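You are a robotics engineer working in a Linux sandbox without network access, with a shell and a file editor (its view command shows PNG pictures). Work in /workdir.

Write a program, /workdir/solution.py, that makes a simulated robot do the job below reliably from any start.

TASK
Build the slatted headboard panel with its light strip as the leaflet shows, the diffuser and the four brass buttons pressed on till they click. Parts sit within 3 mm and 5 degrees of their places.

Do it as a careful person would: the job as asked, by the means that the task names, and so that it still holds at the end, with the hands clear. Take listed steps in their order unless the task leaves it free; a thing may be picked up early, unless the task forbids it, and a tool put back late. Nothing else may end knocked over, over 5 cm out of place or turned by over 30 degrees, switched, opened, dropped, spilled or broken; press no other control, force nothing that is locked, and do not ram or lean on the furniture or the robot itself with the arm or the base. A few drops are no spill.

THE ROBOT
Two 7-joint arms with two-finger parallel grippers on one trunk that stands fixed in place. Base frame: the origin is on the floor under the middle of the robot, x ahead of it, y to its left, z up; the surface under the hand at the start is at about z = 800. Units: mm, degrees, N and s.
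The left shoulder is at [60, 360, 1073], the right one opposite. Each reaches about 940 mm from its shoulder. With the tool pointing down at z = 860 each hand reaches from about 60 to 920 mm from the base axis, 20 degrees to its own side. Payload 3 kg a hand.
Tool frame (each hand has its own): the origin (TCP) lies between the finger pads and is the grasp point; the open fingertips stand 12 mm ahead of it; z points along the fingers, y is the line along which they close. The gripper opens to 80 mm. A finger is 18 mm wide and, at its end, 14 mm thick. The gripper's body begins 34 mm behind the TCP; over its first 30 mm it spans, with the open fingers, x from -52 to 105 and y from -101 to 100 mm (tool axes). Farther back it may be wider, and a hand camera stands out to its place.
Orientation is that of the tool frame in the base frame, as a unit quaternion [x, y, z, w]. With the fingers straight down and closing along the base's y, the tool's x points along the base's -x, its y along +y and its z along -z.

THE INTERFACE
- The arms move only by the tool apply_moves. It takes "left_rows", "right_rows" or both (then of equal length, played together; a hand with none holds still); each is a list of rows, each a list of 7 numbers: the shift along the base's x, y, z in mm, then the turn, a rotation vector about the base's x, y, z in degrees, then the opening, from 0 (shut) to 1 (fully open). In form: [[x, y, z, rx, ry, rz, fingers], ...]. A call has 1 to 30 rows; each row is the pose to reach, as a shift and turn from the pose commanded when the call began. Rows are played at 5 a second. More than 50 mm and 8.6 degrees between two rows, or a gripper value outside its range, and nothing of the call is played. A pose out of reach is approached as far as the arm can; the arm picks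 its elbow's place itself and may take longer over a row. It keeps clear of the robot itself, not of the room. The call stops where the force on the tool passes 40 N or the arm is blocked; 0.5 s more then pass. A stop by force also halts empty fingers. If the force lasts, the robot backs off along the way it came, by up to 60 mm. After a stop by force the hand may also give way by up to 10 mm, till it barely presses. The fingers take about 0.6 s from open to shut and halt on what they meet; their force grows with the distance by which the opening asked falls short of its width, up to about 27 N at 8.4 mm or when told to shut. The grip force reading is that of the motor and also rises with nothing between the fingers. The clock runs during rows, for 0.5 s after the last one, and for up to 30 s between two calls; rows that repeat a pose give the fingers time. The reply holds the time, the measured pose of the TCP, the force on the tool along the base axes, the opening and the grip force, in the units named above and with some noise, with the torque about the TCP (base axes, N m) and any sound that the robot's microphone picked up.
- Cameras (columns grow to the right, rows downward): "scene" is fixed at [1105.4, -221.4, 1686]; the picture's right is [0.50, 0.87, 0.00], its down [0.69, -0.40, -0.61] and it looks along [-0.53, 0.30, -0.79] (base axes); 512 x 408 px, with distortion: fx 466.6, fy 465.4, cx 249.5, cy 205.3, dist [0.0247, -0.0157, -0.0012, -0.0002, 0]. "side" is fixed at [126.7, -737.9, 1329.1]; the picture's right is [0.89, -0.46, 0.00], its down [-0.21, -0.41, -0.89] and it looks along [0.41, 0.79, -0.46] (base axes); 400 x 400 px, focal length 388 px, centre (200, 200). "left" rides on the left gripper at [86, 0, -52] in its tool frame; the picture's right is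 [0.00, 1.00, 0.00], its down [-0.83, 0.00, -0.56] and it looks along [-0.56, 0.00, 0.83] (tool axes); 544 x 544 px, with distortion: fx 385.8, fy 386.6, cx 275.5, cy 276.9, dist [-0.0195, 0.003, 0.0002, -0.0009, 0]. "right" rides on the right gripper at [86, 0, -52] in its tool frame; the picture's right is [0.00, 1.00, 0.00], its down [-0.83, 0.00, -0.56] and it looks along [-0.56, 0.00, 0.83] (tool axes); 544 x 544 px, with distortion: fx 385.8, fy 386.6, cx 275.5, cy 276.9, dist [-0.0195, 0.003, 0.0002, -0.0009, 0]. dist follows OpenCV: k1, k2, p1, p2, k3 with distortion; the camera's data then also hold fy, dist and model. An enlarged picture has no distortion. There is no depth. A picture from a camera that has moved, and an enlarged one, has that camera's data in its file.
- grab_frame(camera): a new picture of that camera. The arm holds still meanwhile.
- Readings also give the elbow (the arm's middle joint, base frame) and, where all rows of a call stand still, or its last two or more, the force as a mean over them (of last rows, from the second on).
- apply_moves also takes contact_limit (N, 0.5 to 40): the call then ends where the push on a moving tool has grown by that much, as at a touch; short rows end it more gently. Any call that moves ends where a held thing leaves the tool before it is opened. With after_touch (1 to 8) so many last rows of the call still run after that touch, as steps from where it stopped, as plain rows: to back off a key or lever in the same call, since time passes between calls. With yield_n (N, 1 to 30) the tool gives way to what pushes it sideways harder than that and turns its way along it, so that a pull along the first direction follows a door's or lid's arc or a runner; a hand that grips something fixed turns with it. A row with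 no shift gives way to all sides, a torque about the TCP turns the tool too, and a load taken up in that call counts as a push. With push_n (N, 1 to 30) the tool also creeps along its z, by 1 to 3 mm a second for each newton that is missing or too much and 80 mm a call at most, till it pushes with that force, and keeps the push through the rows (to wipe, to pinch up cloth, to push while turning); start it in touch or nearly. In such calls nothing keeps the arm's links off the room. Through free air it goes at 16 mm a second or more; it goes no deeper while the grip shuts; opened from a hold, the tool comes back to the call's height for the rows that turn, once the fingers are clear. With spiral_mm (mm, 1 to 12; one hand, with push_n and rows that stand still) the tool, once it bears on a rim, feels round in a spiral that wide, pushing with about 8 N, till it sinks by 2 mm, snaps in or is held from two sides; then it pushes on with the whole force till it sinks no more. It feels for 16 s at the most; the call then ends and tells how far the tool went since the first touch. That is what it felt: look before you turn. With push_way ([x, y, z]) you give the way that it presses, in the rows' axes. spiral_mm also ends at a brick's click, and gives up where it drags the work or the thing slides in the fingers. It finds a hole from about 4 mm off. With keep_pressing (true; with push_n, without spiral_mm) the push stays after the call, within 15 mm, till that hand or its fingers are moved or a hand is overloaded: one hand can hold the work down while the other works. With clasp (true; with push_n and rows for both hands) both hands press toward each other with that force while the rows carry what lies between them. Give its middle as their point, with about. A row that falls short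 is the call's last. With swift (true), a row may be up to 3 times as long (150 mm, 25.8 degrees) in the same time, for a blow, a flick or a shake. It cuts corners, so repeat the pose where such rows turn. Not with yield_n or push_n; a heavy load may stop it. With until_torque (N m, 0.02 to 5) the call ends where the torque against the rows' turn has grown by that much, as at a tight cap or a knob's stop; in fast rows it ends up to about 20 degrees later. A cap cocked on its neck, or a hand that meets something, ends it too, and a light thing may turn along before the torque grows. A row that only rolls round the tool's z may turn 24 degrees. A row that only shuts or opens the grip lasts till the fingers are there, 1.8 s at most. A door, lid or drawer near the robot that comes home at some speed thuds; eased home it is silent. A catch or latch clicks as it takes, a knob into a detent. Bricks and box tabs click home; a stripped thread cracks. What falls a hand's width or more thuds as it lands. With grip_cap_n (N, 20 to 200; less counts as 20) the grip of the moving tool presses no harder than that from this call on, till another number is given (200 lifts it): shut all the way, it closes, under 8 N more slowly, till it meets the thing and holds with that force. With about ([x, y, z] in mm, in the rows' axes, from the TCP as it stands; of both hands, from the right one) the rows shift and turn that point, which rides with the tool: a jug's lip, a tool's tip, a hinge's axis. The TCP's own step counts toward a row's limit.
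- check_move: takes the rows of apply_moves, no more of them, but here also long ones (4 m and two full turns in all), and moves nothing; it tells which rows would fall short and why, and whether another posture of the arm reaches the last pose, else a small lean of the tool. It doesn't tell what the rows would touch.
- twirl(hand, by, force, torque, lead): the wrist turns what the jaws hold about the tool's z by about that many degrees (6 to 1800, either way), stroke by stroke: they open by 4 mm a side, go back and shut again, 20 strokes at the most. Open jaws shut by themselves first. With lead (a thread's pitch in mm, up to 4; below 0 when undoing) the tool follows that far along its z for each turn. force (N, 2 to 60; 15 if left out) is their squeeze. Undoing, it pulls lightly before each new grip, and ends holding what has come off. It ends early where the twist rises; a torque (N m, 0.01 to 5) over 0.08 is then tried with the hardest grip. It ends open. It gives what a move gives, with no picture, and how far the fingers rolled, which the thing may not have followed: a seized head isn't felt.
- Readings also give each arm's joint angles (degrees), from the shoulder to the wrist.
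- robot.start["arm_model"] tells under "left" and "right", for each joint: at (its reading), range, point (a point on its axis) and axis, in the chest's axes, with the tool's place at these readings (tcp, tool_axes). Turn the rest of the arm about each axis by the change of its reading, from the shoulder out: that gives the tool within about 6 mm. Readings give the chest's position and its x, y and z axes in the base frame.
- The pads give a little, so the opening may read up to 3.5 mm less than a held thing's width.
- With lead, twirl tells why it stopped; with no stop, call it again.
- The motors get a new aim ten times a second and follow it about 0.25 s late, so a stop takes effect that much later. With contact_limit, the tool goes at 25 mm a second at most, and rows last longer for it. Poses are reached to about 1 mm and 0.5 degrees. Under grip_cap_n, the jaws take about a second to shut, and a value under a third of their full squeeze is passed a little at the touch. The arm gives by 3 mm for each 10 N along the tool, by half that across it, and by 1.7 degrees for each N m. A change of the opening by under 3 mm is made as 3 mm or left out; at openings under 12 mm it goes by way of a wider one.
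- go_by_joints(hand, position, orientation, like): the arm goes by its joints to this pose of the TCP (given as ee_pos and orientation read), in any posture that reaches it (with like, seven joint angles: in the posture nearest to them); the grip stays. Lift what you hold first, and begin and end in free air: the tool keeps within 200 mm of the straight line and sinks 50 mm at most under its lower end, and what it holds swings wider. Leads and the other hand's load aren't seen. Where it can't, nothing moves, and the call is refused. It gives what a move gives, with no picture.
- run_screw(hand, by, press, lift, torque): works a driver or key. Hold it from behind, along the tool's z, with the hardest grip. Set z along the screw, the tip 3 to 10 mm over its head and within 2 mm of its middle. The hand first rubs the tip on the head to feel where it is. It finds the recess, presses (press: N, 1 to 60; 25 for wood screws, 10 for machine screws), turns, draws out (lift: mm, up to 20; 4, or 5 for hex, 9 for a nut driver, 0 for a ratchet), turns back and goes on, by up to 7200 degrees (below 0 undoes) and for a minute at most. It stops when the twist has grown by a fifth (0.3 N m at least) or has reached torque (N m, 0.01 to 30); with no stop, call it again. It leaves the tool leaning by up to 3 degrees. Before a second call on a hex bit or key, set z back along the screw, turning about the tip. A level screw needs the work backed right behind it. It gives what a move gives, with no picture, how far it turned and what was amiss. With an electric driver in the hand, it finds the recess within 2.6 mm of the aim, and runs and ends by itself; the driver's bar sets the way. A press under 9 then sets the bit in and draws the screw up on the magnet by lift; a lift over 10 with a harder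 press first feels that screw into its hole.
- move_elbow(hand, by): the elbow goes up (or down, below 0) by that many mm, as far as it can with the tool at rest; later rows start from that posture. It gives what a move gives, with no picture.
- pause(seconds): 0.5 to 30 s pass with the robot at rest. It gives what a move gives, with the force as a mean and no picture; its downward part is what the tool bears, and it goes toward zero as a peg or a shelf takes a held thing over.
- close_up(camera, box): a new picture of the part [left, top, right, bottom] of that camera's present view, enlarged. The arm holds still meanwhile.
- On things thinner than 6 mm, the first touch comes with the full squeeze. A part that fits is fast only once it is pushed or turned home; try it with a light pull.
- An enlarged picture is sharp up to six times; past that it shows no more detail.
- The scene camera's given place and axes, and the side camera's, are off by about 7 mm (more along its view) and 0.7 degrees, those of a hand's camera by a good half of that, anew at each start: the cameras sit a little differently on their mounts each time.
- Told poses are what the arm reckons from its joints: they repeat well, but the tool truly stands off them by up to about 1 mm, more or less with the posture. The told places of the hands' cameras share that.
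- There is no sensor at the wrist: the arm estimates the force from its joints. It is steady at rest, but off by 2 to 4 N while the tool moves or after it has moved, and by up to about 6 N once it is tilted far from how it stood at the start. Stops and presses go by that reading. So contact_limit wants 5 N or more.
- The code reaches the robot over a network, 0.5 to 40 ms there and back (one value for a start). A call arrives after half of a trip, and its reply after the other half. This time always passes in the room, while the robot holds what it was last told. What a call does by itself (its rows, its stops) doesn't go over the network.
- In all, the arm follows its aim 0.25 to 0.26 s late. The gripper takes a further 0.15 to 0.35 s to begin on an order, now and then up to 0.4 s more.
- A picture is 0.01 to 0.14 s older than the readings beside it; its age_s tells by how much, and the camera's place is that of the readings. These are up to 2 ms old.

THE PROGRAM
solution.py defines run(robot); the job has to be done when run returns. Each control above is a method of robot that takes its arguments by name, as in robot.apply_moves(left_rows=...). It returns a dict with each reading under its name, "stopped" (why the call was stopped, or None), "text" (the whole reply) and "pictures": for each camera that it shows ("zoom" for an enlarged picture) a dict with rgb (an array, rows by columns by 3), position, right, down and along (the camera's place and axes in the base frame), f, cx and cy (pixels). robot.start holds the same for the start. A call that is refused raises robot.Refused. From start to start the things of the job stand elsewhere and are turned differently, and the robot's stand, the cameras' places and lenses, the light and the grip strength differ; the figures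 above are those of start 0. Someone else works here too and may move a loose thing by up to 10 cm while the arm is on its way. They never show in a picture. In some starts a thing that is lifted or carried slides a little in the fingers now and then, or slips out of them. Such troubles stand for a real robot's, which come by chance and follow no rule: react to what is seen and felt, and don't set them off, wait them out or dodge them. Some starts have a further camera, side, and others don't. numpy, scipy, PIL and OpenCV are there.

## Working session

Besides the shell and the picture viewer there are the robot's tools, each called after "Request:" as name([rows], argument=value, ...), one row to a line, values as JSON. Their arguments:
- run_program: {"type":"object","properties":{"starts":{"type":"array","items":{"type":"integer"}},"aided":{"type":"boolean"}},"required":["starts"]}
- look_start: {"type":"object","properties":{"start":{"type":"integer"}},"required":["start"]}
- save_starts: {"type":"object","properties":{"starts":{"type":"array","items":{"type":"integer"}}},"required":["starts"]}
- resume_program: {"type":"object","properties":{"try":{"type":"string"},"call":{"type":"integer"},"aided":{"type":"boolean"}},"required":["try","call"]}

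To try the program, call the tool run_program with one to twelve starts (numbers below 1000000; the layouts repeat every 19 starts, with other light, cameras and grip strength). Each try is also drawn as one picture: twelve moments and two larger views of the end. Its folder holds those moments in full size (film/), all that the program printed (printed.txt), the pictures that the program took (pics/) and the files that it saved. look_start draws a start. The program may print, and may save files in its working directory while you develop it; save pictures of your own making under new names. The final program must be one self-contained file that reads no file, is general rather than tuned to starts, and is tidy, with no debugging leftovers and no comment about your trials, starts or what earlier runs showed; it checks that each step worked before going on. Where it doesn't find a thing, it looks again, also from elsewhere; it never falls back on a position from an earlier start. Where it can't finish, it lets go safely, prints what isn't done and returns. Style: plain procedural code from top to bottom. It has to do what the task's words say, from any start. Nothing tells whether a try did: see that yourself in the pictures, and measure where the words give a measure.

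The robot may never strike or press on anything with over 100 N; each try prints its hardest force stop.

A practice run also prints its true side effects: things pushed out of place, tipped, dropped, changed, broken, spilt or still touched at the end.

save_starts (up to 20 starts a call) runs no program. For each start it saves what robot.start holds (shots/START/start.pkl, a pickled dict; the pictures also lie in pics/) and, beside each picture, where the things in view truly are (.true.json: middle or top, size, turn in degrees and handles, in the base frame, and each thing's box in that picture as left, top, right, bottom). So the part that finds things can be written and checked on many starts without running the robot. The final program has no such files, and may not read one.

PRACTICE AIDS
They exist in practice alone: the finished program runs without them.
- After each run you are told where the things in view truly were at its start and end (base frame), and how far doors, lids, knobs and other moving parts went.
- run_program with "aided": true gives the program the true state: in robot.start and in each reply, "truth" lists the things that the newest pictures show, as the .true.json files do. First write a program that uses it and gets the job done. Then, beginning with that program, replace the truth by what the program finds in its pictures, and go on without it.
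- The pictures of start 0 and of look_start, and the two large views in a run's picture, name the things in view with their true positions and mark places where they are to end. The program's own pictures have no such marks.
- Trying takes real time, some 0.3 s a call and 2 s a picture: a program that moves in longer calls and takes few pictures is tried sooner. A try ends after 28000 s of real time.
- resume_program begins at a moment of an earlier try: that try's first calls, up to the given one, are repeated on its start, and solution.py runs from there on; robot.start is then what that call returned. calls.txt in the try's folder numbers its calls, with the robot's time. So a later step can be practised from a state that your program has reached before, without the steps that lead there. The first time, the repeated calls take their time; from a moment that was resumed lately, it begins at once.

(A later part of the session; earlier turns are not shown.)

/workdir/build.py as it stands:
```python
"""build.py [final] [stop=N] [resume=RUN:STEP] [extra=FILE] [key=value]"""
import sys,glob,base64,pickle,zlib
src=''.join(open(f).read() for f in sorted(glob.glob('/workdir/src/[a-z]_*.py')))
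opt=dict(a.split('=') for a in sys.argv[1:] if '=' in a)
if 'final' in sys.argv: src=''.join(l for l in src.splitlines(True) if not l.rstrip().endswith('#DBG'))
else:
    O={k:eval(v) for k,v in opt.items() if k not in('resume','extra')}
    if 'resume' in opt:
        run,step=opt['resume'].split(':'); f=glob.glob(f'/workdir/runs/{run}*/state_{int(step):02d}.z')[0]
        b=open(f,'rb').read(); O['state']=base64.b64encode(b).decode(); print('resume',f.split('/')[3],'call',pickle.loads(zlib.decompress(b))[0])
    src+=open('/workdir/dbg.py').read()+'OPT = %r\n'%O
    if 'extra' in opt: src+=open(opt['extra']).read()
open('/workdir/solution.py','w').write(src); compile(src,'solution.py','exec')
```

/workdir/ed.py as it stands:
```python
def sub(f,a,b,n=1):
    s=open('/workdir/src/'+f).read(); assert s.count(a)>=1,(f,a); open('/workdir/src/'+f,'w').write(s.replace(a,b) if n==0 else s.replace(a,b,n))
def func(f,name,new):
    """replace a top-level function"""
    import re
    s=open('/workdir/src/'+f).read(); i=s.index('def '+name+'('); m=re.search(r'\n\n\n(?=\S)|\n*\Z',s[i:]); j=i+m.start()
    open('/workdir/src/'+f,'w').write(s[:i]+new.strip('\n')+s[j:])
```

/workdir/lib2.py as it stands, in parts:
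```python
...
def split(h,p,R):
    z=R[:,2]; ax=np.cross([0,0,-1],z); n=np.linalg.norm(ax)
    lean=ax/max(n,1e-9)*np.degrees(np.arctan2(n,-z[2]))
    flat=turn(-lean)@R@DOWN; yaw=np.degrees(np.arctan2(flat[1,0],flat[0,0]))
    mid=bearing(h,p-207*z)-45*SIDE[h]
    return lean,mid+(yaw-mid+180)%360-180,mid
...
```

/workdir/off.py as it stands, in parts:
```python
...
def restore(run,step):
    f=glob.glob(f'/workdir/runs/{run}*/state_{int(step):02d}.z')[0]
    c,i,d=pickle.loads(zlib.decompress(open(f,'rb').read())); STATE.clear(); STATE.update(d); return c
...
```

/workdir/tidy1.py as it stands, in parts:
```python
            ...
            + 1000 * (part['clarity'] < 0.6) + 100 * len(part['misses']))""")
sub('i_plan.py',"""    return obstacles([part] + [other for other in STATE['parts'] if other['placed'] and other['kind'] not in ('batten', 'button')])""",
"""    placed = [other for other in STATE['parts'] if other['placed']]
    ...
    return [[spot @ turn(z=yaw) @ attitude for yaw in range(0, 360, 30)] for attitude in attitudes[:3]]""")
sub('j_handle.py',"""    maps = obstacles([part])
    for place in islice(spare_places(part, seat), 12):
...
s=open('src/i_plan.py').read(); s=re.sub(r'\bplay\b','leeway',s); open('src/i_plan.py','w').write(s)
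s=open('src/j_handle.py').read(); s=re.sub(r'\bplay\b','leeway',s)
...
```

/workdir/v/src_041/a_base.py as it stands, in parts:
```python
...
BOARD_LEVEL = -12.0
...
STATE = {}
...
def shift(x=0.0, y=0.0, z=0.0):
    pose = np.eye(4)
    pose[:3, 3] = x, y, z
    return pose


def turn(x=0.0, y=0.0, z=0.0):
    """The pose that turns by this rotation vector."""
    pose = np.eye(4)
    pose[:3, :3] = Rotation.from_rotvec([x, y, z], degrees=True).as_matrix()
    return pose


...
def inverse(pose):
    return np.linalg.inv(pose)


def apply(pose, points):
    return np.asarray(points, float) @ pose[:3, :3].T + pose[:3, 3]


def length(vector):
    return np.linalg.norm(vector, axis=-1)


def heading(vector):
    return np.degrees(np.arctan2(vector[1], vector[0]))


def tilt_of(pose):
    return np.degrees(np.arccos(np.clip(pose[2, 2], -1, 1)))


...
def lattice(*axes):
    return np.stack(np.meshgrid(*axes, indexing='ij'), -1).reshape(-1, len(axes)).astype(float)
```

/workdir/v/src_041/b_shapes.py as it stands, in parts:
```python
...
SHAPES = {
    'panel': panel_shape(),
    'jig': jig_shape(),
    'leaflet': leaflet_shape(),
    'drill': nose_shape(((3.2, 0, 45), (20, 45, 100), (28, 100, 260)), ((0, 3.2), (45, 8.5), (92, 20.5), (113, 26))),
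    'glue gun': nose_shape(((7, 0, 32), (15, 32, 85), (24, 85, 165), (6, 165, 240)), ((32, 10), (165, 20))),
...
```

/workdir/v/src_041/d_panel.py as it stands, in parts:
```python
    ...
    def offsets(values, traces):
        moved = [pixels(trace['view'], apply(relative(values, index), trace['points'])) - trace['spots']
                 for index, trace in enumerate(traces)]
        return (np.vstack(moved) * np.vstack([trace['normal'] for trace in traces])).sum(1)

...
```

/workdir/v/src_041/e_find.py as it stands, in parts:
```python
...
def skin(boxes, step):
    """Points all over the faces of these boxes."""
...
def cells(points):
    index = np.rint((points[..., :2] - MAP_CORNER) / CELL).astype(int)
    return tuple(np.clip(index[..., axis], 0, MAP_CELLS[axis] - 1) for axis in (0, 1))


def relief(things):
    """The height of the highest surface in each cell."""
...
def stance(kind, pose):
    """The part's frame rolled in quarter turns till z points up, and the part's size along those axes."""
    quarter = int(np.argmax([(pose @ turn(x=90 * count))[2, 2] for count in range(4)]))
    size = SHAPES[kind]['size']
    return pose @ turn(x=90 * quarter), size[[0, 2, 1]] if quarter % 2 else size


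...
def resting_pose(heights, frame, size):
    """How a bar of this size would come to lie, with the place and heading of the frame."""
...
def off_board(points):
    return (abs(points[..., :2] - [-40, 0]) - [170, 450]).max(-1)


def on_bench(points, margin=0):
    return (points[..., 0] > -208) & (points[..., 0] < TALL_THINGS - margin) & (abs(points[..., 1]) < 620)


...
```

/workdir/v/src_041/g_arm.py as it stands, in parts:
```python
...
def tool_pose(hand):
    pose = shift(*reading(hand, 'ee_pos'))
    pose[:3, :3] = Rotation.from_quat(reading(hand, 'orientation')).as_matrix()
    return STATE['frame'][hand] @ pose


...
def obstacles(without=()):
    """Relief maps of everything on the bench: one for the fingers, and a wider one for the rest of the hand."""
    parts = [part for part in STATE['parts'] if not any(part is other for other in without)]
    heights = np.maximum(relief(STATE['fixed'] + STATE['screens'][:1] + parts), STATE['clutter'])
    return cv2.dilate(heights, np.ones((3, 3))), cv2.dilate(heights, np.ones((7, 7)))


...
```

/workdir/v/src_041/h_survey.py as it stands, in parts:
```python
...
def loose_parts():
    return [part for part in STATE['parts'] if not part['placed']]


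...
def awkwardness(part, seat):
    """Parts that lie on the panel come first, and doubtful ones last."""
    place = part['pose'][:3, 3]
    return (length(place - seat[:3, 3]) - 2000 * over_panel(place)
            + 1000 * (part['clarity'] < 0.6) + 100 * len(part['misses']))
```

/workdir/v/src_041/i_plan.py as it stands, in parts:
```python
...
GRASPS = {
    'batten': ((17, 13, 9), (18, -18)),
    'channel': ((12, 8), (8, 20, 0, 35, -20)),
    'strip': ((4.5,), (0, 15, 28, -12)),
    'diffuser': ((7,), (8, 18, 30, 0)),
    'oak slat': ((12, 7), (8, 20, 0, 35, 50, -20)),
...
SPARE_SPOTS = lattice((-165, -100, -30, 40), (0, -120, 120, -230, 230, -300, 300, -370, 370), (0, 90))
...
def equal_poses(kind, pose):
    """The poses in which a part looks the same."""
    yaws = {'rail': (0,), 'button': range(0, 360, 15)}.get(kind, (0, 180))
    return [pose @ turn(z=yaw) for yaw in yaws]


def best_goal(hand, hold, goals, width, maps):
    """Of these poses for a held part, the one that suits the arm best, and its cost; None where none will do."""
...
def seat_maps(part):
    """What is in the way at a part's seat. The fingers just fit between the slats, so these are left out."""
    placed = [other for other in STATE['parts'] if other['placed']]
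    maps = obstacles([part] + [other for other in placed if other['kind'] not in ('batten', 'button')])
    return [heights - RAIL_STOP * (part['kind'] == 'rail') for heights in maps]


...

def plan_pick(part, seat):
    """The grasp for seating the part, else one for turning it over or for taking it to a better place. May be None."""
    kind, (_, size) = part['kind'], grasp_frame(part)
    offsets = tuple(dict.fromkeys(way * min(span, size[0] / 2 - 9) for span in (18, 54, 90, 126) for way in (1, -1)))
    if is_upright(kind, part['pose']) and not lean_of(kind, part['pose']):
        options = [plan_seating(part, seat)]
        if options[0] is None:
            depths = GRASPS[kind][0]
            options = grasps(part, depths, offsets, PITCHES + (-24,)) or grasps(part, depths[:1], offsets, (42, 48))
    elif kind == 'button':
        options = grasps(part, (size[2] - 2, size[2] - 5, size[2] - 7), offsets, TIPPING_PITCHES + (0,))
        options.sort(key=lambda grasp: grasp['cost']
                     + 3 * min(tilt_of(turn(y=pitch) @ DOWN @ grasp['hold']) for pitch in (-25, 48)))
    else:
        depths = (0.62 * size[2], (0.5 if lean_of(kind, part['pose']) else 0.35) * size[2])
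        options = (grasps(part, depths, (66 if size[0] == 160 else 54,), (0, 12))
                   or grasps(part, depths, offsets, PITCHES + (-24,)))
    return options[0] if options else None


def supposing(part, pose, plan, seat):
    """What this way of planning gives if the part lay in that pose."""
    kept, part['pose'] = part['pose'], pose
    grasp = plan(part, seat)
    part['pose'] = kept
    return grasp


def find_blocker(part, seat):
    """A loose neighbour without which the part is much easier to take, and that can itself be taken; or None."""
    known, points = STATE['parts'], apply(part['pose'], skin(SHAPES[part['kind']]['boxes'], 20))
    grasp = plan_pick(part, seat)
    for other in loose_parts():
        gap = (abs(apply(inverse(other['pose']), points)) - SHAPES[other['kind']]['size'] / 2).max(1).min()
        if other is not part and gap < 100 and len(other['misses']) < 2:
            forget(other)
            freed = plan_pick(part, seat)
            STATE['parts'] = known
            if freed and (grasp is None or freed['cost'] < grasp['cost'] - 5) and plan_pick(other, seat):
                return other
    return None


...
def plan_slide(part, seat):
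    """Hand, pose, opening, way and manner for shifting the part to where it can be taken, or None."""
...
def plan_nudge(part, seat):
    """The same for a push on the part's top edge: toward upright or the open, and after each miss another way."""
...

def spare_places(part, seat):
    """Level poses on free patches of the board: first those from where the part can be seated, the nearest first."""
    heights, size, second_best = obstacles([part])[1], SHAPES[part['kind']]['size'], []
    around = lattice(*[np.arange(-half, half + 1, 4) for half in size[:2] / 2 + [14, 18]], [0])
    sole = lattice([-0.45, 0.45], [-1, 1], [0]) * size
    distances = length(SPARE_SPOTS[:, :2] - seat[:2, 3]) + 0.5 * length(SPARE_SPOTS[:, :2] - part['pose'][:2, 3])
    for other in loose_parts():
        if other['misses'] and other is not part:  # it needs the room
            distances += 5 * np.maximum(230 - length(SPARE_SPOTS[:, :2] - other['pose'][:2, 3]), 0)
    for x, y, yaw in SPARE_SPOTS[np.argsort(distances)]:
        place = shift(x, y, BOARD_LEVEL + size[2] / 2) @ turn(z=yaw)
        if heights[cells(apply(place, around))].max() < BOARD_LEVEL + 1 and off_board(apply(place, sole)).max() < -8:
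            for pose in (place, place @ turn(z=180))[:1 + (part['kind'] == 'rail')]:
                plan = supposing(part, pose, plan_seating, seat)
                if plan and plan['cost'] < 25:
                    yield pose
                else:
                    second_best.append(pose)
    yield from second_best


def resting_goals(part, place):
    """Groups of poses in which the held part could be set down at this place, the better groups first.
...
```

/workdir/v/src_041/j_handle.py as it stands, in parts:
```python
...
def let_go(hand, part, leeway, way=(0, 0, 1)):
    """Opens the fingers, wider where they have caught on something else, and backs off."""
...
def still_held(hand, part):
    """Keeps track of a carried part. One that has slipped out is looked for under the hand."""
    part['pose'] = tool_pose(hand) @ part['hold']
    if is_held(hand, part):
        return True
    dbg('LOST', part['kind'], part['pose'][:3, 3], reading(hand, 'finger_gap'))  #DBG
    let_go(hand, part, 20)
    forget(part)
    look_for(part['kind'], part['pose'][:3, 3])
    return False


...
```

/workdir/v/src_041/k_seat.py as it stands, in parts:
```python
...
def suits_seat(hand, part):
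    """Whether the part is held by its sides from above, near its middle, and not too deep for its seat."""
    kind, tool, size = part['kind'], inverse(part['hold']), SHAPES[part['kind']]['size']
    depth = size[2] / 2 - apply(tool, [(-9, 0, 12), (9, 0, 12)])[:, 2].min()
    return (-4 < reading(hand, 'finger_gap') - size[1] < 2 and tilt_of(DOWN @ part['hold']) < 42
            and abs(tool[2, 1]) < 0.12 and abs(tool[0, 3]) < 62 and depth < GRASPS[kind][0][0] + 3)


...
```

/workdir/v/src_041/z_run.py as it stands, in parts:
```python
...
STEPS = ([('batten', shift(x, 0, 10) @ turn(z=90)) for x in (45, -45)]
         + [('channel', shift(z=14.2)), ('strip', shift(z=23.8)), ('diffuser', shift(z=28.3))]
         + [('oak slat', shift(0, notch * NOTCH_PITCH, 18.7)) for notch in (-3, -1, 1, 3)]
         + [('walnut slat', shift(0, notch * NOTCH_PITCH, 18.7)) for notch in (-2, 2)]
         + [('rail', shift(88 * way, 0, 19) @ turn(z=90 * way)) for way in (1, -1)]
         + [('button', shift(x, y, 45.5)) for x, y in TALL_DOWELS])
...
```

```bash
cd /workdir && grep -n -B6 -A3 "NO SPARE" runs/033_start158/log.txt runs/021_start132/log.txt | cut -c1-220 | head -80; sed -n 1,78p src/a_base.py
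```

```text
runs/033_start158/log.txt-11-[51] inspect batten [ -52.9 -198.    -1.2] yaw 177.8 tilt 0.3 clarity 0.85
runs/033_start158/log.txt-12-[53] pick batten left cost 0.91 leeway 16 hold [-18.   0.   5.] pitch 0.0 fix [ 1.23 -4.13 -0.15] 2.25 support 0.19 416
runs/033_start158/log.txt-13-[57] inspect batten [ -27.9 -253.    -1.1] yaw 0.0 tilt 0.1 clarity 0.87
runs/033_start158/log.txt-14-[59] pick batten left cost 23.5 leeway 9 hold [-126.    0.    9.] pitch 0.0 fix [-0.13  0.1  -0.45] 0.13 support 0.81 306
runs/033_start158/log.txt-15-[62]   miss [-0.44  0.04  0.18]
runs/033_start158/log.txt-16-[63]   gap 21.6 False
runs/033_start158/log.txt:17:[65] NO SPARE PLACE
runs/033_start158/log.txt-18-[73] inspect batten [ -78.7 -214.7   -0.8] yaw 174.7 tilt 0.2 clarity 0.85
runs/033_start158/log.txt-19-[75] pick batten left cost 12.0 leeway 16 hold [-126.   -0.    5.] pitch 0.0 fix [-0.34  0.04 -0.64] 0.22 support 0.79 289
runs/033_start158/log.txt-20-[78]   miss [-0.01 -0.23  0.42]
runs/033_start158/log.txt-21-[79]   gap 21.6 False
runs/033_start158/log.txt:22:[81] NO SPARE PLACE
runs/033_start158/log.txt-23-[88] inspect batten [ -79.3 -214.9   -0.9] yaw 174.8 tilt 0.3 clarity 0.84
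runs/033_start158/log.txt-24-[90] pick batten left cost 52.3 leeway 16 hold [-21.54   0.     4.13] pitch 36.0 fix [-0.32 -0.13 -0.5 ] 0.26 support 0.8 352
runs/033_start158/log.txt-25-[93]   miss [-0.25  0.07  0.1 ]
--
runs/021_start132/log.txt-17-[67] scan 17 bat(-2,-203,0|0.60)
runs/021_start132/log.txt-18-[71] inspect batten [  19.1 -208.8    0.1] yaw 165.0 tilt 179.7 clarity 0.53
runs/021_start132/log.txt-19-[73] pick batten right cost 0.0 play 16 hold [-54.    0.    9.6] pitch 180.0 fix [ 0.27 -0.34 -0.3 ] 0.4 support 0.59 100
runs/021_start132/log.txt-20-[76]   miss [ 0.04  0.16 -0.46]
runs/021_start132/log.txt-21-[77]   gap 21.8
runs/021_start132/log.txt-22-[81]   HOLD NOT SEEN 0.18
runs/021_start132/log.txt:23:[81] NO SPARE PLACE
runs/021_start132/log.txt-24-[87] UNWIND right [4.6, 12.8, 35.2, 123.5, -9.9, 46.5, -134.3] [32.9, 10.7, 6.3, 123.6, -1.0, 45.9, -140.4]
runs/021_start132/log.txt-25-[92] inspect batten [ 13.5 -22.3  10.1] yaw -0.9 tilt 178.8 clarity 0.83
runs/021_start132/log.txt-26-[96] inspect batten [ 13.6 -22.3  10. ] yaw -0.8 tilt 179.2 clarity 0.82
"""Builds the slatted headboard panel with its light strip.

Lengths are in mm, angles in degrees and poses are 4 x 4 matrices. Once the panel is found,
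all poses are given in its frame: origin in the middle of its top face, x away from the robot.
A part's own frame lies in the middle of its bounding box, x along the part and z up.
"""
from contextlib import suppress
from itertools import compress, islice, product

import cv2
import numpy as np
from scipy.ndimage import gaussian_filter1d, maximum_filter1d, percentile_filter
from scipy.spatial.transform import Rotation

HANDS = ('left', 'right')
SIDE = {'left': 1, 'right': -1}
BOARD_LEVEL = -12.0
TABLE_LEVEL = -24.0
SHORT_DOWELS = [(x, y) for x in (-45, 45) for y in (-133, 133)]
TALL_DOWELS = [(x, y) for x in (-93, 93) for y in (-110, 110)]
NOTCH_PITCH = 36.0
WANTED = {'batten': 2, 'channel': 1, 'strip': 1, 'diffuser': 1, 'oak slat': 4, 'walnut slat': 2, 'rail': 2, 'button': 4}

STATE = {}


# ---------------------------------------------------------------- poses

def shift(x=0.0, y=0.0, z=0.0):
    pose = np.eye(4)
    pose[:3, 3] = x, y, z
    return pose


def turn(x=0.0, y=0.0, z=0.0):
    """The pose that turns by this rotation vector."""
    pose = np.eye(4)
    pose[:3, :3] = Rotation.from_rotvec([x, y, z], degrees=True).as_matrix()
    return pose


def twist(values):
    return shift(*values[:3]) @ turn(*values[3:6])


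def turn_vector(pose):
    return Rotation.from_matrix(pose[:3, :3]).as_rotvec(degrees=True)


def inverse(pose):
    return np.linalg.inv(pose)


def apply(pose, points):
    return np.asarray(points, float) @ pose[:3, :3].T + pose[:3, 3]


def length(vector):
    return np.linalg.norm(vector, axis=-1)


def heading(vector):
    return np.degrees(np.arctan2(vector[1], vector[0]))


def tilt_of(pose):
    return np.degrees(np.arccos(np.clip(pose[2, 2], -1, 1)))


def apart(a, b):
    """Distance and angle between two poses."""
    return length(a[:3, 3] - b[:3, 3]), length(turn_vector(a @ inverse(b)))


def lattice(*axes):
    return np.stack(np.meshgrid(*axes, indexing='ij'), -1).reshape(-1, len(axes)).astype(float)
```

```bash
cd /workdir && export OMP_NUM_THREADS=1 && cat > t61.py <<'E'
"""ideal-execution replay of the decision loop after a part was moved"""
from off import *
import off,sys
off.dbg=lambda *a:None
rng=np.random.default_rng(int(sys.argv[1])); KINDS=sys.argv[3].split(',')
runs=sorted(os.path.basename(os.path.dirname(f)) for f in glob.glob('runs/03[235]_*/state_00.z'))
def loop(kind,seat):
    hist=[]
    for att in range(16):
        part=min([p for p in loose_parts() if p['kind']==kind],key=lambda p:awkwardness(p,seat))
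        g=plan_pick(part,seat)
        if g is None or len(part['misses'])%4==3:
            blocker=find_blocker(part,seat); plan=not blocker and plan_slide(part,seat); nudge=not blocker and not plan and plan_nudge(part,seat)
            part['misses'].append(part['pose'])
            if plan: part.update(pose=shift(*plan[3])@part['pose'],misses=[]); hist.append('slide%s%s'%(plan[3][:2].round(),'d'*plan[4]))
            elif nudge: hist.append('nudge'); part['pose']=shift(*nudge[3]*0.5)@part['pose']
            elif blocker:
                blocker['misses'].append(blocker['pose']); gb=plan_pick(blocker,seat)
                ok=aside(blocker,gb,seat); hist.append('block:%s%s'%(blocker['kind'],'' if ok else '-nospare'))
            else: hist.append('search')
            if hist[-3:]==['search']*3: return False,hist
            continue
        STATE['hand']=g['hand']; part['hold']=g['hold']
        STATE['reply']={g['hand']+'_finger_gap':g['width']-0.5}
        if suits_seat(g['hand'],part) and best_goal(g['hand'],g['hold'],equal_poses(kind,seat),g['width'],seat_maps(part))[0] is not None:
            return True,hist+['seat%.0f'%g['cost']]
        ok=aside(part,g,seat); hist.append('aside' if ok else 'nospare')
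        if not ok and NEW: part['misses'].append(g['tool'])
        if not NEW and hist[-3:]==['nospare']*3: return False,hist
    return False,hist
def aside(part,g,seat):
    part['hold']=g['hold']; maps=obstacles([part])
    for place in islice(spare_places(part,seat),12):
        for group in resting_goals(part,place):
            goal=best_goal(g['hand'],g['hold'],group,g['width']+8,maps)[0]
            if goal is not None: part['pose']=goal; return True
    return False
NEW='free_patches' in globals()
t0=time.time(); n=bad=0
while n<int(sys.argv[2]):
    run=runs[rng.integers(len(runs))]; kind=KINDS[rng.integers(len(KINDS))]
    steps=[i for i,s in enumerate(STEPS) if s[0]==kind]; step=steps[0]; seat=STEPS[step][1]
    a=rng.uniform(0,2*np.pi); d=rng.uniform(20,100); yaw=rng.uniform(-8,8)
    try: restore(run,step)
    except IndexError: continue
    cand=[p for p in loose_parts() if p['kind']==kind and p['clarity']>0.65]
    if not cand: continue
    part=min(cand,key=lambda p:awkwardness(p,seat))
    H=np.maximum(relief(STATE['fixed']+STATE['screens'][:1]+[p for p in STATE['parts'] if p is not part]),STATE['clutter'])
    pose=shift(d*np.cos(a),d*np.sin(a),0)@part['pose']@turn(z=yaw); pts=apply(pose,skin(SHAPES[kind]['boxes'],4)); fl=H[cells(pts)]
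    if fl.max()>BOARD_LEVEL+1 or not on_bench(pts).all() : continue
    fr,size=stance(kind,pose); part['pose']=pose=resting_pose(H,fr,size)@inverse(fr)@pose
    part['misses']=[shift(z=500)]; n+=1
    ok,hist=loop(kind,seat); bad+=not ok
    if len(hist)>1 or not ok or float(hist[0][4:])>30: print(n,run,kind,pose[:3,3].round(),round(heading(pose[:,0])),round(tilt_of(pose)),'OK ' if ok else 'BAD',' '.join(hist),flush=True)
print(n,'bad',bad,time.time()-t0)
E
(timeout 500 python t61.py 1 30 batten > v/o1.txt 2>&1 &) ; timeout 500 python t61.py 2 30 batten > v/o2.txt 2>&1; sleep 5; cat v/o1.txt v/o2.txt
```

```text
11 032_start151 batten [  13. -201.   -2.] 6 0 BAD nospare nospare nospare
12 033_start161 batten [ -27. -221.   -2.] -1 0 BAD slide[50. -0.] nospare nospare nospare
18 032_start153 batten [  50. -218.   -2.] -3 0 BAD nospare nospare nospare
28 035_start131 batten [  -2. -225.   -2.] 1 0 BAD slide[-25.   0.] nospare nospare nospare
30 bad 4 71.53888297080994
1 033_start158 batten [  -2. -225.   -2.] -179 0 BAD slide[-50.   0.] nospare nospare nospare
4 032_start145 batten [   3. -225.   -2.] -1 0 BAD slide[ 43. -25.]d nospare nospare nospare
9 033_start163 batten [ -36. -222.   -2.] 2 0 BAD slide[50. -0.] nospare nospare nospare
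11 033_start163 batten [  26. -228.   -2.] 0 0 OK  seat60
17 033_start153 batten [ -13. -216.   -2.] -1 0 BAD slide[-50.   0.] nospare nospare nospare
20 035_start166 batten [  -8. -219.   -2.] 1 0 OK  seat62
21 035_start131 batten [ -58. -220.   -2.] -1 0 BAD nudge nospare nospare nospare
23 033_start161 batten [  13. -214.   -2.] 0 0 BAD nospare nospare nospare
26 035_start169 batten [ -15. -225.   -2.] -1 0 BAD slide[50. -0.] nospare nospare nospare
29 033_start162 batten [  -8. -220.   -2.] 2 0 OK  seat58
30 033_start146 batten [ -50. -219.   -2.] -4 0 BAD block:batten-nospare slide[50.  0.] nospare nospare nospare
30 bad 8 253.4808189868927
```

```bash
cd /workdir && export OMP_NUM_THREADS=1 && cat > e5.py <<'E'
from ed import *
sub('i_plan.py','''def plan_pick(part, seat):
''','''def free_patches(part):
    """The level poses in which the part would lie on the board with room around it."""
    heights, size = obstacles([part])[1], SHAPES[part['kind']]['size']
    around = lattice(*[np.arange(-half, half + 1, 4) for half in size[:2] / 2 + [14, 18]], [0])
    sole = lattice([-0.45, 0.45], [-1, 1], [0]) * size
    places = [shift(x, y, BOARD_LEVEL + size[2] / 2) @ turn(z=yaw) for x, y, yaw in SPARE_SPOTS]
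    return [place for place in places if heights[cells(apply(place, around))].max() < BOARD_LEVEL + 1
            and off_board(apply(place, sole)).max() < -8]


def plan_pick(part, seat):
''')
sub('i_plan.py','''            depths = GRASPS[kind][0]
''','''            depths, offsets = GRASPS[kind][0], offsets if free_patches(part) else offsets[:4]
''')
func('i_plan.py','spare_places','''
def spare_places(part, seat):
    """The free patches of the board: first those from where the part can be seated, the nearest first."""
    places, second_best = free_patches(part), []
    spots = np.reshape([place[:2, 3] for place in places], (-1, 2))
    distances = length(spots - seat[:2, 3]) + 0.5 * length(spots - part['pose'][:2, 3])
    for other in loose_parts():
        if other['misses'] and other is not part:  # it needs the room
            distances += 5 * np.maximum(230 - length(spots - other['pose'][:2, 3]), 0)
    for place in (places[index] for index in np.argsort(distances)):
        for pose in (place, place @ turn(z=180))[:1 + (part['kind'] == 'rail')]:
            plan = supposing(part, pose, plan_seating, seat)
            if plan and plan['cost'] < 25:
                yield pose
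            else:
                second_best.append(pose)
    yield from second_best
''')
sub('j_handle.py','''    part['pose'] = tool_pose(hand) @ part['hold']
    let_go(hand, part, 12)


def touch_down''','''    part['pose'] = tool_pose(hand) @ part['hold']
    part['misses'].append(tool_pose(hand))
    let_go(hand, part, 12)


def touch_down''')
E
python e5.py; (timeout 560 python t61.py 1 30 batten > v/o1.txt 2>&1 &) ; timeout 560 python t61.py 2 30 batten > v/o2.txt 2>&1; sleep 5; cat v/o1.txt v/o2.txt
```

```text
11 032_start151 batten [  13. -201.   -2.] 6 0 OK  seat37
12 033_start161 batten [ -27. -221.   -2.] -1 0 OK  nudge slide[ 6. 24.]d seat13
18 032_start153 batten [  50. -218.   -2.] -3 0 OK  block:rail block:rail-nospare block:rail block:rail-nospare slide[-50.  -0.] seat18
28 035_start131 batten [  -2. -225.   -2.] 1 0 OK  nudge slide[ 0. 25.]d seat0
30 bad 0 140.53743076324463
1 033_start158 batten [  -2. -225.   -2.] -179 0 OK  slide[-85.   0.] seat13
4 032_start145 batten [   3. -225.   -2.] -1 0 OK  slide[-25.   0.] seat61
9 033_start163 batten [ -36. -222.   -2.] 2 0 OK  slide[-25.   0.] seat57
11 033_start163 batten [  26. -228.   -2.] 0 0 OK  seat60
17 033_start153 batten [ -13. -216.   -2.] -1 0 OK  slide[-24.  -6.]d seat42
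20 035_start166 batten [  -8. -219.   -2.] 1 0 OK  seat62
21 035_start131 batten [ -58. -220.   -2.] -1 0 OK  nudge seat6
23 033_start161 batten [  13. -214.   -2.] 0 0 OK  block:rail block:rail-nospare block:rail block:rail-nospare slide[25. -0.] seat64
26 035_start169 batten [ -15. -225.   -2.] -1 0 BAD nudge search search search
29 033_start162 batten [  -8. -220.   -2.] 2 0 OK  seat58
30 033_start146 batten [ -50. -219.   -2.] -4 0 OK  slide[-85.  -0.] seat19
30 bad 1 330.9117612838745
```

```bash
cd /workdir && sed -n 24,50p runs/033_start158/log.txt | cut -c1-200; echo; grep -h "pick " runs/02[8]_*/log.txt runs/03[2-5]_*/log.txt | awk '{for(i=1;i<=NF;i++) if($i=="pitch") p=$(i+1); for(i=1;i<=NF;i++) if($i=="cost") c=$(i+1); if (p>18 && p<50 && $3!="button") print $3,$4,c,p}' | sort | uniq -c
```

```text
[90] pick batten left cost 52.3 leeway 16 hold [-21.54   0.     4.13] pitch 36.0 fix [-0.32 -0.13 -0.5 ] 0.26 support 0.8 352
[93]   miss [-0.25  0.07  0.1 ]
[94]   gap 21.3 False
[98]   hold change [-0.31  0.4  -0.01] [ 0.21 -0.29  0.09] merit 0.77 1.2
[98]   assembly [-0.21  0.18 -0.07] -0.01 0.9
[101]   hover miss [ 0.03 -0.31]
[102]   lowered [ 0.3  -0.41  0.65] [-0.3, -0.2, 5.6] False
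[108]   assembly [ 0.02  0.04 -0.15] 0.01 0.91
[108]   seated batten [ 0.27 -0.29  0.81] [ 0.   -0.38 -0.15] 0.79 1.2
[108] ==== step 1 batten cpu 146
[112] inspect batten [ -28.3 -252.7   -0.6] yaw 0.0 tilt 0.3 clarity 0.88
[114] pick batten left cost 12.01 leeway 9 hold [-18.   0.   9.] pitch 0.0 fix [-0.02 -0.16 -0.76] 0.22 support 0.85 435
[117]   miss [ 0.24 -0.26  0.35]
[118]   gap 21.6 False
[122]   hold change [ 0.37 -0.46 -0.1 ] [ 0.24 -0.1   0.04] merit 0.84 1.2
[122]   assembly [-0.04  0.05  0.55] -0.06 0.86
[125]   hover miss [-0.07  0.13]
[126]   lowered [0.07 0.42 0.48] [-0.7, -0.5, 4.8] False
[132]   assembly [ 0.12 -0.06  0.18] -0.02 0.81
[132]   seated batten [0.36 0.28 0.19] [-0.12 -0.32 -0.06] 0.79 0.67
[132] ==== step 2 channel cpu 158
[136] inspect channel [-60.9 459.4  -4.6] yaw 20.2 tilt 15.2 clarity 0.83
[138] pick channel left cost 1.4 leeway 16 hold [-8.  0.  9.] pitch 0.0 fix [ 0.32  0.23 -0.25] 0.24 support 0.88 185
[141]   miss [ 0.15  0.77 -0.15]
[142]   gap 19.2 False
[146]   hold change [ 0.87 -0.17 -0.96] [ 0.47  0.12 -0.12] merit 0.85 1.2
[146]   assembly [0.37 0.17 0.72] -0.16 0.83

      1 batten left 52.3 36.0
      1 oak slat 13.14 24.0
      2 oak slat 13.15 24.0
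      3 oak slat 13.34 24.0
      1 oak slat 43.04 36.0
      1 oak slat 43.22 36.0
      1 rail right 24.0 24.0
      1 walnut slat 14.0 24.0
      1 walnut slat 15.34 24.0
      1 walnut slat 15.99 24.0
      2 walnut slat 20.0 24.0
```

```bash
cd /workdir && export OMP_NUM_THREADS=1 && cat > e5.py <<'E'
from ed import *
sub('i_plan.py','''            if freed and (grasp is None or freed['cost'] < grasp['cost'] - 5) and plan_pick(other, seat):
''','''            helps = freed and (grasp is None or freed['cost'] < grasp['cost'] - 5)
            if helps and free_patches(other) and plan_pick(other, seat):
''')
E
python e5.py; (timeout 560 python t61.py 3 70 "oak slat,walnut slat,rail" > v/o1.txt 2>&1 &) ; timeout 560 python t61.py 4 60 "channel,strip,diffuser" > v/o2.txt 2>&1; sleep 5; cat v/o1.txt v/o2.txt
```

```text
5 033_start161 rail [ -23. -333.    7.] -2 0 OK  slide[-50.   0.] aside seat24
14 032_start150 walnut slat [-115.  308.    1.] 88 0 OK  aside seat7
20 035_start169 walnut slat [-153.  215.    2.] 95 0 OK  aside seat7
23 033_start158 walnut slat [-192.  341.    2.] 92 0 OK  aside seat1
28 033_start162 rail [  -6. -331.    7.] 2 0 OK  slide[-25.   0.] aside seat0
33 033_start162 oak slat [-27. 236.   2.] 84 0 OK  aside seat1
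43 035_start169 rail [  23. -324.    7.] 0 0 OK  aside seat1
56 032_start140 rail [ -53. -322.    7.] 5 0 OK  aside seat1
70 bad 0 59.33291220664978
19 032_start149 channel [ 80. 380.  -2.] 153 90 BAD aside aside aside aside aside aside aside aside aside aside aside aside aside aside aside aside
41 035_start170 channel [-88. 395.  -2.] 2 90 BAD aside aside aside aside aside aside aside aside aside aside aside aside aside aside aside aside
51 033_start145 channel [ 85. 498. -12.] 34 27 BAD nospare nospare slide[-14.  21.] nospare nospare nospare slide[-14.  21.] nospare nospare nospare slide[-14.  21.] nospare nospare nospare slide[-14.  21.] nospare
60 bad 3 82.3792495727539
```

```bash
cd /workdir && python build.py stop=2 && wc -l solution.py
```

```text
2281 solution.py
```

Request:
run_program(starts=[190,158])

```text
start 190: the program ran to its end; ended at 238 s after 95 calls; force stops 0; side effects: none; picture: runs/042_start190/film.png
truly, at the start (base frame, mm): notched batten middle [552.0, -70.0, 822.0], turned 0.0 degrees; oak capping rail middle [552.0, -180.0, 831.0], turned 0.0 degrees; notched batten middle [552.0, -123.0, 822.0], turned 0.0 degrees; oak capping rail middle [552.0, -242.0, 831.0], turned 0.0 degrees; walnut slat middle [422.0, 405.0, 825.0], turned 0.0 degrees; oak slat middle [473.0, 405.0, 825.0], turned 0.0 degrees; oak slat middle [524.0, 405.0, 825.0], turned 0.0 degrees; oak slat middle [575.0, 405.0, 825.0], turned 0.0 degrees; walnut slat middle [626.0, 405.0, 825.0], turned 0.0 degrees; oak slat middle [725.0, 431.0, 823.0], turned -144.0 degrees; aluminium light channel middle [598.0, 589.0, 819.0], turned 57.0 degrees; light strip middle [422.0, 218.0, 817.0], turned 0.0 degrees; opal diffuser middle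 [422.0, 42.0, 816.0], turned 0.0 degrees; brass cover button middle [533.0, -284.0, 819.0], turned 178.0 degrees; brass cover button middle [477.0, -341.0, 807.0], turned 106.0 degrees; brass cover button middle [746.0, -177.0, 807.0], turned 73.0 degrees
truly, at the end (base frame, mm): notched batten middle [625.0, 130.0, 834.0], turned 90.0 degrees; oak capping rail middle [552.0, -180.0, 831.0], turned 0.0 degrees; notched batten middle [535.0, 130.0, 834.0], turned 90.0 degrees; oak capping rail middle [552.0, -242.0, 831.0], turned 0.0 degrees; walnut slat middle [422.0, 405.0, 825.0], turned 0.0 degrees; oak slat middle [473.0, 405.0, 825.0], turned 0.0 degrees; oak slat middle [524.0, 405.0, 825.0], turned 0.0 degrees; oak slat middle [575.0, 405.0, 825.0], turned 0.0 degrees; walnut slat middle [626.0, 405.0, 825.0], turned 0.0 degrees; oak slat middle [725.0, 431.0, 823.0], turned -144.0 degrees; aluminium light channel middle [598.0, 589.0, 819.0], turned 57.0 degrees; light strip middle [422.0, 218.0, 817.0], turned 0.0 degrees; opal diffuser middle [422.0, 42.0, 816.0], turned 0.0 degrees; brass cover button middle [533.0, -284.0, 819.0], turned 178.0 degrees; brass cover button middle [477.0, -341.0, 807.0], turned 106.0 degrees; brass cover button middle [746.0, -177.0, 807.0], turned 73.0 degrees

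start 158: the program ran to its end; ended at 250 s after 95 calls; force stops 0; side effects: none; picture: runs/042_start158/film.png
truly, at the start (base frame, mm): notched batten middle [527.0, -18.0, 822.0], turned 178.0 degrees; oak capping rail middle [552.0, -130.0, 831.0], turned 0.0 degrees; notched batten middle [552.0, -73.0, 822.0], turned 0.0 degrees; oak capping rail middle [552.0, -192.0, 831.0], turned 0.0 degrees; walnut slat middle [422.0, 455.0, 825.0], turned 0.0 degrees; oak slat middle [473.0, 455.0, 825.0], turned 0.0 degrees; oak slat middle [524.0, 455.0, 825.0], turned 0.0 degrees; oak slat middle [575.0, 455.0, 825.0], turned 0.0 degrees; walnut slat middle [765.0, 485.0, 820.0], turned 46.0 degrees; oak slat middle [677.0, 455.0, 825.0], turned 0.0 degrees; aluminium light channel middle [520.0, 639.0, 819.0], turned -68.0 degrees; light strip middle [422.0, 268.0, 817.0], turned 0.0 degrees; opal diffuser middle [422.0, 92.0, 816.0], turned 0.0 degrees; brass cover button middle [502.0, -245.0, 819.0], turned -14.0 degrees; brass cover button middle [602.0, -286.0, 807.0], turned 149.0 degrees; brass cover button middle [616.0, -249.0, 819.0], turned -17.0 degrees
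truly, at the end (base frame, mm): notched batten middle [625.0, 180.0, 834.0], turned -90.0 degrees; oak capping rail middle [552.0, -130.0, 831.0], turned 0.0 degrees; notched batten middle [535.0, 179.0, 834.0], turned -90.0 degrees; oak capping rail middle [552.0, -192.0, 831.0], turned 0.0 degrees; walnut slat middle [422.0, 455.0, 825.0], turned 0.0 degrees; oak slat middle [473.0, 455.0, 825.0], turned 0.0 degrees; oak slat middle [524.0, 455.0, 825.0], turned 0.0 degrees; oak slat middle [575.0, 455.0, 825.0], turned 0.0 degrees; walnut slat middle [765.0, 485.0, 820.0], turned 46.0 degrees; oak slat middle [677.0, 455.0, 825.0], turned 0.0 degrees; aluminium light channel middle [520.0, 639.0, 819.0], turned -68.0 degrees; light strip middle [422.0, 268.0, 817.0], turned 0.0 degrees; opal diffuser middle [422.0, 92.0, 816.0], turned 0.0 degrees; brass cover button middle [502.0, -245.0, 819.0], turned -14.0 degrees; brass cover button middle [602.0, -286.0, 807.0], turned 149.0 degrees; brass cover button middle [616.0, -249.0, 819.0], turned -17.0 degrees
```

```bash
cd /workdir && sed -n 9,50p runs/042_start190/log.txt | cut -c1-190; echo; sed -n 9,50p runs/042_start158/log.txt | cut -c1-190
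```

```text
[46] leaflet [163.1 -16.3 -24. ] -0.81 0.88
[46] ==== step 0 batten cpu 135
[50] inspect batten [ -28.1 -199.6   -1.6] yaw -0.0 tilt 0.5 clarity 0.85
[52] pick batten right cost 0.21 leeway 16 hold [-18.  -0.   5.] pitch 0.0 fix [-0.26 -0.47  0.91] 0.33 support 0.77 437
[55]   miss [-0.35 -0.1  -0.27]
[56]   gap 21.4 False
[60]   hold change [-0.55 -0.31 -0.76] [-0.41  0.1   0.53] merit 0.82 1.2
[60]   assembly [-0.09 -0.06 -0.12] -0.02 0.92
[64]   hover miss [ 0.19 -0.28]
[65]   lowered [0.4  0.01 0.44] [1.3, -1.1, 7.3] False
[71]   assembly [-0.1   0.04 -0.01] -0.01 0.9
[71]   seated batten [0.58 0.04 0.55] [ 0.03 -1.16 -0.06] 0.82 1.25
[71] ==== step 1 batten cpu 140
[75] inspect batten [ -27.8 -252.5   -1.5] yaw -0.0 tilt 0.9 clarity 0.86
[77] pick batten right cost 11.65 leeway 9 hold [-18.   0.   9.] pitch 0.0 fix [-0.78 -0.56  0.46] 0.57 support 0.76 447
[80]   miss [-0.21 -0.21 -0.34]
[81]   gap 21.4 False
[85]   hold change [-0.91 -0.22 -0.31] [-0.17  0.04  0.11] merit 0.77 1.2
[85]   assembly [-0.12 -0.42  0.31] -0.1 0.83
[88]   hover miss [0.25 0.28]
[89]   lowered [-0.06  0.18  0.35] [1.2, -2.0, 6.4] False
[95]   assembly [0.5  0.3  0.25] 0.01 0.79
[95]   seated batten [-0.13  0.4   0.09] [ 0.09 -0.4  -0.08] 0.8 0.59
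[95] ==== step 2 channel cpu 145

[47] leaflet [165.92  18.2  -24.  ] 0.4 0.92
[47] ==== step 0 batten cpu 113
[51] inspect batten [ -52.9 -198.1   -1.1] yaw 177.8 tilt 0.2 clarity 0.85
[53] pick batten left cost 0.92 leeway 16 hold [-18.   0.   5.] pitch 0.0 fix [ 0.08 -0.19 -0.35] 0.09 support 0.83 421
[56]   miss [-0.12 -0.09  0.1 ]
[57]   gap 21.6 False
[61]   hold change [-0.01 -0.2  -0.49] [ 0.11 -0.09 -0.17] merit 0.83 1.2
[61]   assembly [-0.24  0.22  0.2 ] 0.03 0.93
[64]   hover miss [ 0.13 -0.32]
[65]   lowered [ 0.44 -0.33  1.11] [-2.5, 0.5, 5.0] False
[71]   assembly [-0.36  0.01 -0.35] -0.06 0.92
[71]   seated batten [-0.2  -0.17  0.86] [-0.02 -0.18  0.06] 0.78 0.95
[71] ==== step 1 batten cpu 119
[75] inspect batten [ -27.9 -252.9   -0.9] yaw -0.0 tilt 0.2 clarity 0.88
[77] pick batten left cost 4.6 leeway 9 hold [-18.   0.   5.] pitch 0.0 fix [ 0.34  0.32 -0.58] 0.12 support 0.84 420
[80]   miss [0.01 0.18 0.11]
[81]   gap 21.6 False
[85]   hold change [ 0.48 -0.2   0.28] [ 0.22 -0.01 -0.08] merit 0.84 1.2
[85]   assembly [-0.1  -0.77  0.43] 0.06 0.86
[88]   hover miss [0.24 0.14]
[89]   lowered [-0.15  0.12  0.68] [-1.7, 0.8, 7.3] False
[95]   assembly [ 0.02 -0.52  0.12] -0.01 0.81
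[95]   seated batten [-0.25 -0.49  0.42] [-0.01 -0.4  -0.1 ] 0.79 0.93
[95] ==== step 2 channel cpu 136
```

```bash
cd /workdir && sed -n 40,72p runs/041_start190/calls.txt | cut -c1-130; ls runs/041_start190/pics | sed -n 24,44p | tr '\n' ' '; cat build.py
```

```text
40 94.3 s grab_frame
41 97.3 s apply_moves
42 97.3 s grab_frame
43 129.7 s apply_moves
44 129.8 s grab_frame
45 132.8 s apply_moves
46 132.8 s grab_frame
47 162.9 s apply_moves
48 162.9 s grab_frame
49 165.7 s apply_moves
50 165.7 s grab_frame
51 171.6 s apply_moves
52 171.6 s grab_frame
53 173.8 s apply_moves
54 173.8 s grab_frame
55 176.6 s apply_moves
56 176.6 s grab_frame
57 209.1 s apply_moves
58 210.0 s apply_moves
59 211.8 s apply_moves
60 213.7 s apply_moves
61 216.6 s apply_moves
62 217.5 s apply_moves
63 220.2 s apply_moves
64 220.2 s grab_frame
65 223.0 s apply_moves
66 223.0 s grab_frame
67 234.0 s apply_moves
68 234.0 s grab_frame
69 235.4 s apply_moves
70 236.4 s apply_moves
71 239.2 s apply_moves
72 240.5 s apply_moves
024_left.png 026_left.json 026_left.png 029_left.json 029_left.png 033_right.json 033_right.png 036_right.json 036_right.png 038_right.json 038_right.png 041_right.json 041_right.png 043_right.json 043_right.png 046_right.json 046_right.png 048_right.json 048_right.png 050_right.json 050_right.png """build.py [final] [stop=N] [resume=RUN:STEP] [extra=FILE] [key=value]"""
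import sys,glob,base64,pickle,zlib
src=''.join(open(f).read() for f in sorted(glob.glob('/workdir/src/[a-z]_*.py')))
opt=dict(a.split('=') for a in sys.argv[1:] if '=' in a)
if 'final' in sys.argv: src=''.join(l for l in src.splitlines(True) if not l.rstrip().endswith('#DBG'))
else:
    O={k:eval(v) for k,v in opt.items() if k not in('resume','extra')}
    if 'resume' in opt:
        run,step=opt['resume'].split(':'); f=glob.glob(f'/workdir/runs/{run}*/state_{int(step):02d}.z')[0]
        b=open(f,'rb').read(); O['state']=base64.b64encode(b).decode(); print('resume',f.split('/')[3],'call',pickle.loads(zlib.decompress(b))[0])
    src+=open('/workdir/dbg.py').read()+'OPT = %r\n'%O
    if 'extra' in opt: src+=open(opt['extra']).read()
open('/workdir/solution.py','w').write(src); compile(src,'solution.py','exec')
```

Request:
resume_program(try="041_start190", call=56)

```text
start 190: the program ran to its end; ended at 502 s after 118 calls; force stops 0; side effects: none; picture: runs/043_start190/film.png
truly, at the start (base frame, mm): notched batten middle [552.0, -70.0, 822.0], turned 0.0 degrees; oak capping rail middle [552.0, -180.0, 831.0], turned 0.0 degrees; notched batten middle [552.0, -123.0, 822.0], turned 0.0 degrees; oak capping rail middle [552.0, -242.0, 831.0], turned 0.0 degrees; walnut slat middle [422.0, 405.0, 825.0], turned 0.0 degrees; oak slat middle [473.0, 405.0, 825.0], turned 0.0 degrees; oak slat middle [524.0, 405.0, 825.0], turned 0.0 degrees; oak slat middle [575.0, 405.0, 825.0], turned 0.0 degrees; walnut slat middle [626.0, 405.0, 825.0], turned 0.0 degrees; oak slat middle [725.0, 431.0, 823.0], turned -144.0 degrees; aluminium light channel middle [598.0, 589.0, 819.0], turned 57.0 degrees; light strip middle [422.0, 218.0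, 817.0], turned 0.0 degrees; opal diffuser middle [422.0, 42.0, 816.0], turned 0.0 degrees; brass cover button middle [533.0, -284.0, 819.0], turned 178.0 degrees; brass cover button middle [477.0, -341.0, 807.0], turned 106.0 degrees; brass cover button middle [746.0, -177.0, 807.0], turned 73.0 degrees
truly, at the end (base frame, mm): notched batten middle [625.0, 130.0, 834.0], turned -90.0 degrees; oak capping rail middle [552.0, -180.0, 831.0], turned 0.0 degrees; notched batten middle [535.0, 129.0, 834.0], turned -90.0 degrees; oak capping rail middle [552.0, -242.0, 831.0], turned 0.0 degrees; walnut slat middle [422.0, 405.0, 825.0], turned 0.0 degrees; oak slat middle [473.0, 405.0, 825.0], turned 0.0 degrees; oak slat middle [524.0, 405.0, 825.0], turned 0.0 degrees; oak slat middle [575.0, 405.0, 825.0], turned 0.0 degrees; walnut slat middle [626.0, 405.0, 825.0], turned 0.0 degrees; oak slat middle [725.0, 431.0, 823.0], turned -144.0 degrees; aluminium light channel middle [598.0, 589.0, 819.0], turned 57.0 degrees; light strip middle [422.0, 218.0, 817.0], turned 0.0 degrees; opal diffuser middle [422.0, 42.0, 816.0], turned 0.0 degrees; brass cover button middle [533.0, -284.0, 819.0], turned 178.0 degrees; brass cover button middle [477.0, -341.0, 807.0], turned 106.0 degrees; brass cover button middle [746.0, -177.0, 807.0], turned 73.0 degrees
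```

```bash
cd /workdir && sed -n 9,70p runs/043_start190/log.txt | cut -c1-190
```

```text
[46] leaflet [162.69 -16.16 -24.  ] -0.76 0.88
[46] ==== step 0 batten cpu 122
[50] inspect batten [  -1.5 -214.4   -1.7] yaw -0.4 tilt 0.7 clarity 0.85
[50] MAKE ROOM batten None [ 0. 25.  0.] False
[55] SLIDE [ 0. 25.  0.] True touch -4.01 [1.6, -1.4, 1.5]
[56]   slid [ 0.47 28.38 -7.62] [0.8, -1.1, 1.5]
[61] inspect batten [  -0.7 -214.7   -1.5] yaw -0.2 tilt 0.2 clarity 0.71
[61] MAKE ROOM batten None [17.68 17.68  0.  ] False
[65] SLIDE [17.68 17.68  0.  ] True touch -3.46 [-0.1, -1.1, 1.1]
[66]   slid [20.31 20.19 -7.28] [-0.3, -1.2, 0.2]
[71] inspect batten [  19.5 -209.5   -1.9] yaw -0.5 tilt 1.2 clarity 0.71
[73] pick batten left cost 12.0 leeway 9 hold [-18.  -0.   9.] pitch 0.0 fix [-0.59 -0.02  0.88] 0.62 support 0.63 427
[76]   miss [-0.1 -0.1 -0.2]
[77]   gap 21.4 False
[81]   hold change [-0.82  1.02 -0.02] [ 0.4   0.13 -0.06] merit 0.68 20
[81]   assembly [-0.31  0.   -0.2 ] -0.07 0.84
[85]   hover miss [-0.35  0.01]
[86]   lowered [ 0.23 -0.04  0.69] [-1.2, 0.9, 6.6] False
[92]   assembly [ 0.06  0.29 -0.19] -0.08 0.82
[92]   seated batten [0.26 0.21 0.81] [-0.1  -0.84  0.13] 0.65 1.44
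[92] ==== step 1 batten cpu 165
[96] inspect batten [ -27.1 -253.5   -1.5] yaw -0.0 tilt 0.8 clarity 0.75
[98] UNWIND left False [-6.7, 15.6, 51.9, 97.0, -12.9, 73.7, -31.6] [32.2, 10.3, 7.9, 97.3, -1.5, 72.5, -39.0]
[100] pick batten left cost 3.91 leeway 9 hold [-18.   0.   5.] pitch 0.0 fix [-0.39  0.    0.58] 0.26 support 0.6 413
[103]   miss [-0.    0.29  0.17]
[104]   gap 21.4 False
[108]   hold change [-0.99  0.83 -0.11] [ 0.21  0.29 -0.08] merit 0.66 20
[108]   assembly [-0.16 -0.94  0.56] -0.1 0.76
[111]   hover miss [ 0.19 -0.13]
[112]   lowered [-0.28  0.07  0.91] [-0.6, 0.4, 6.3] False
[118]   assembly [ 0.08 -0.71  0.94] -0.0 0.67
[118]   seated batten [-0.06 -0.35  0.15] [-0.07 -1.09 -0.27] 0.66 1.15
[118] ==== step 2 channel cpu 177
```

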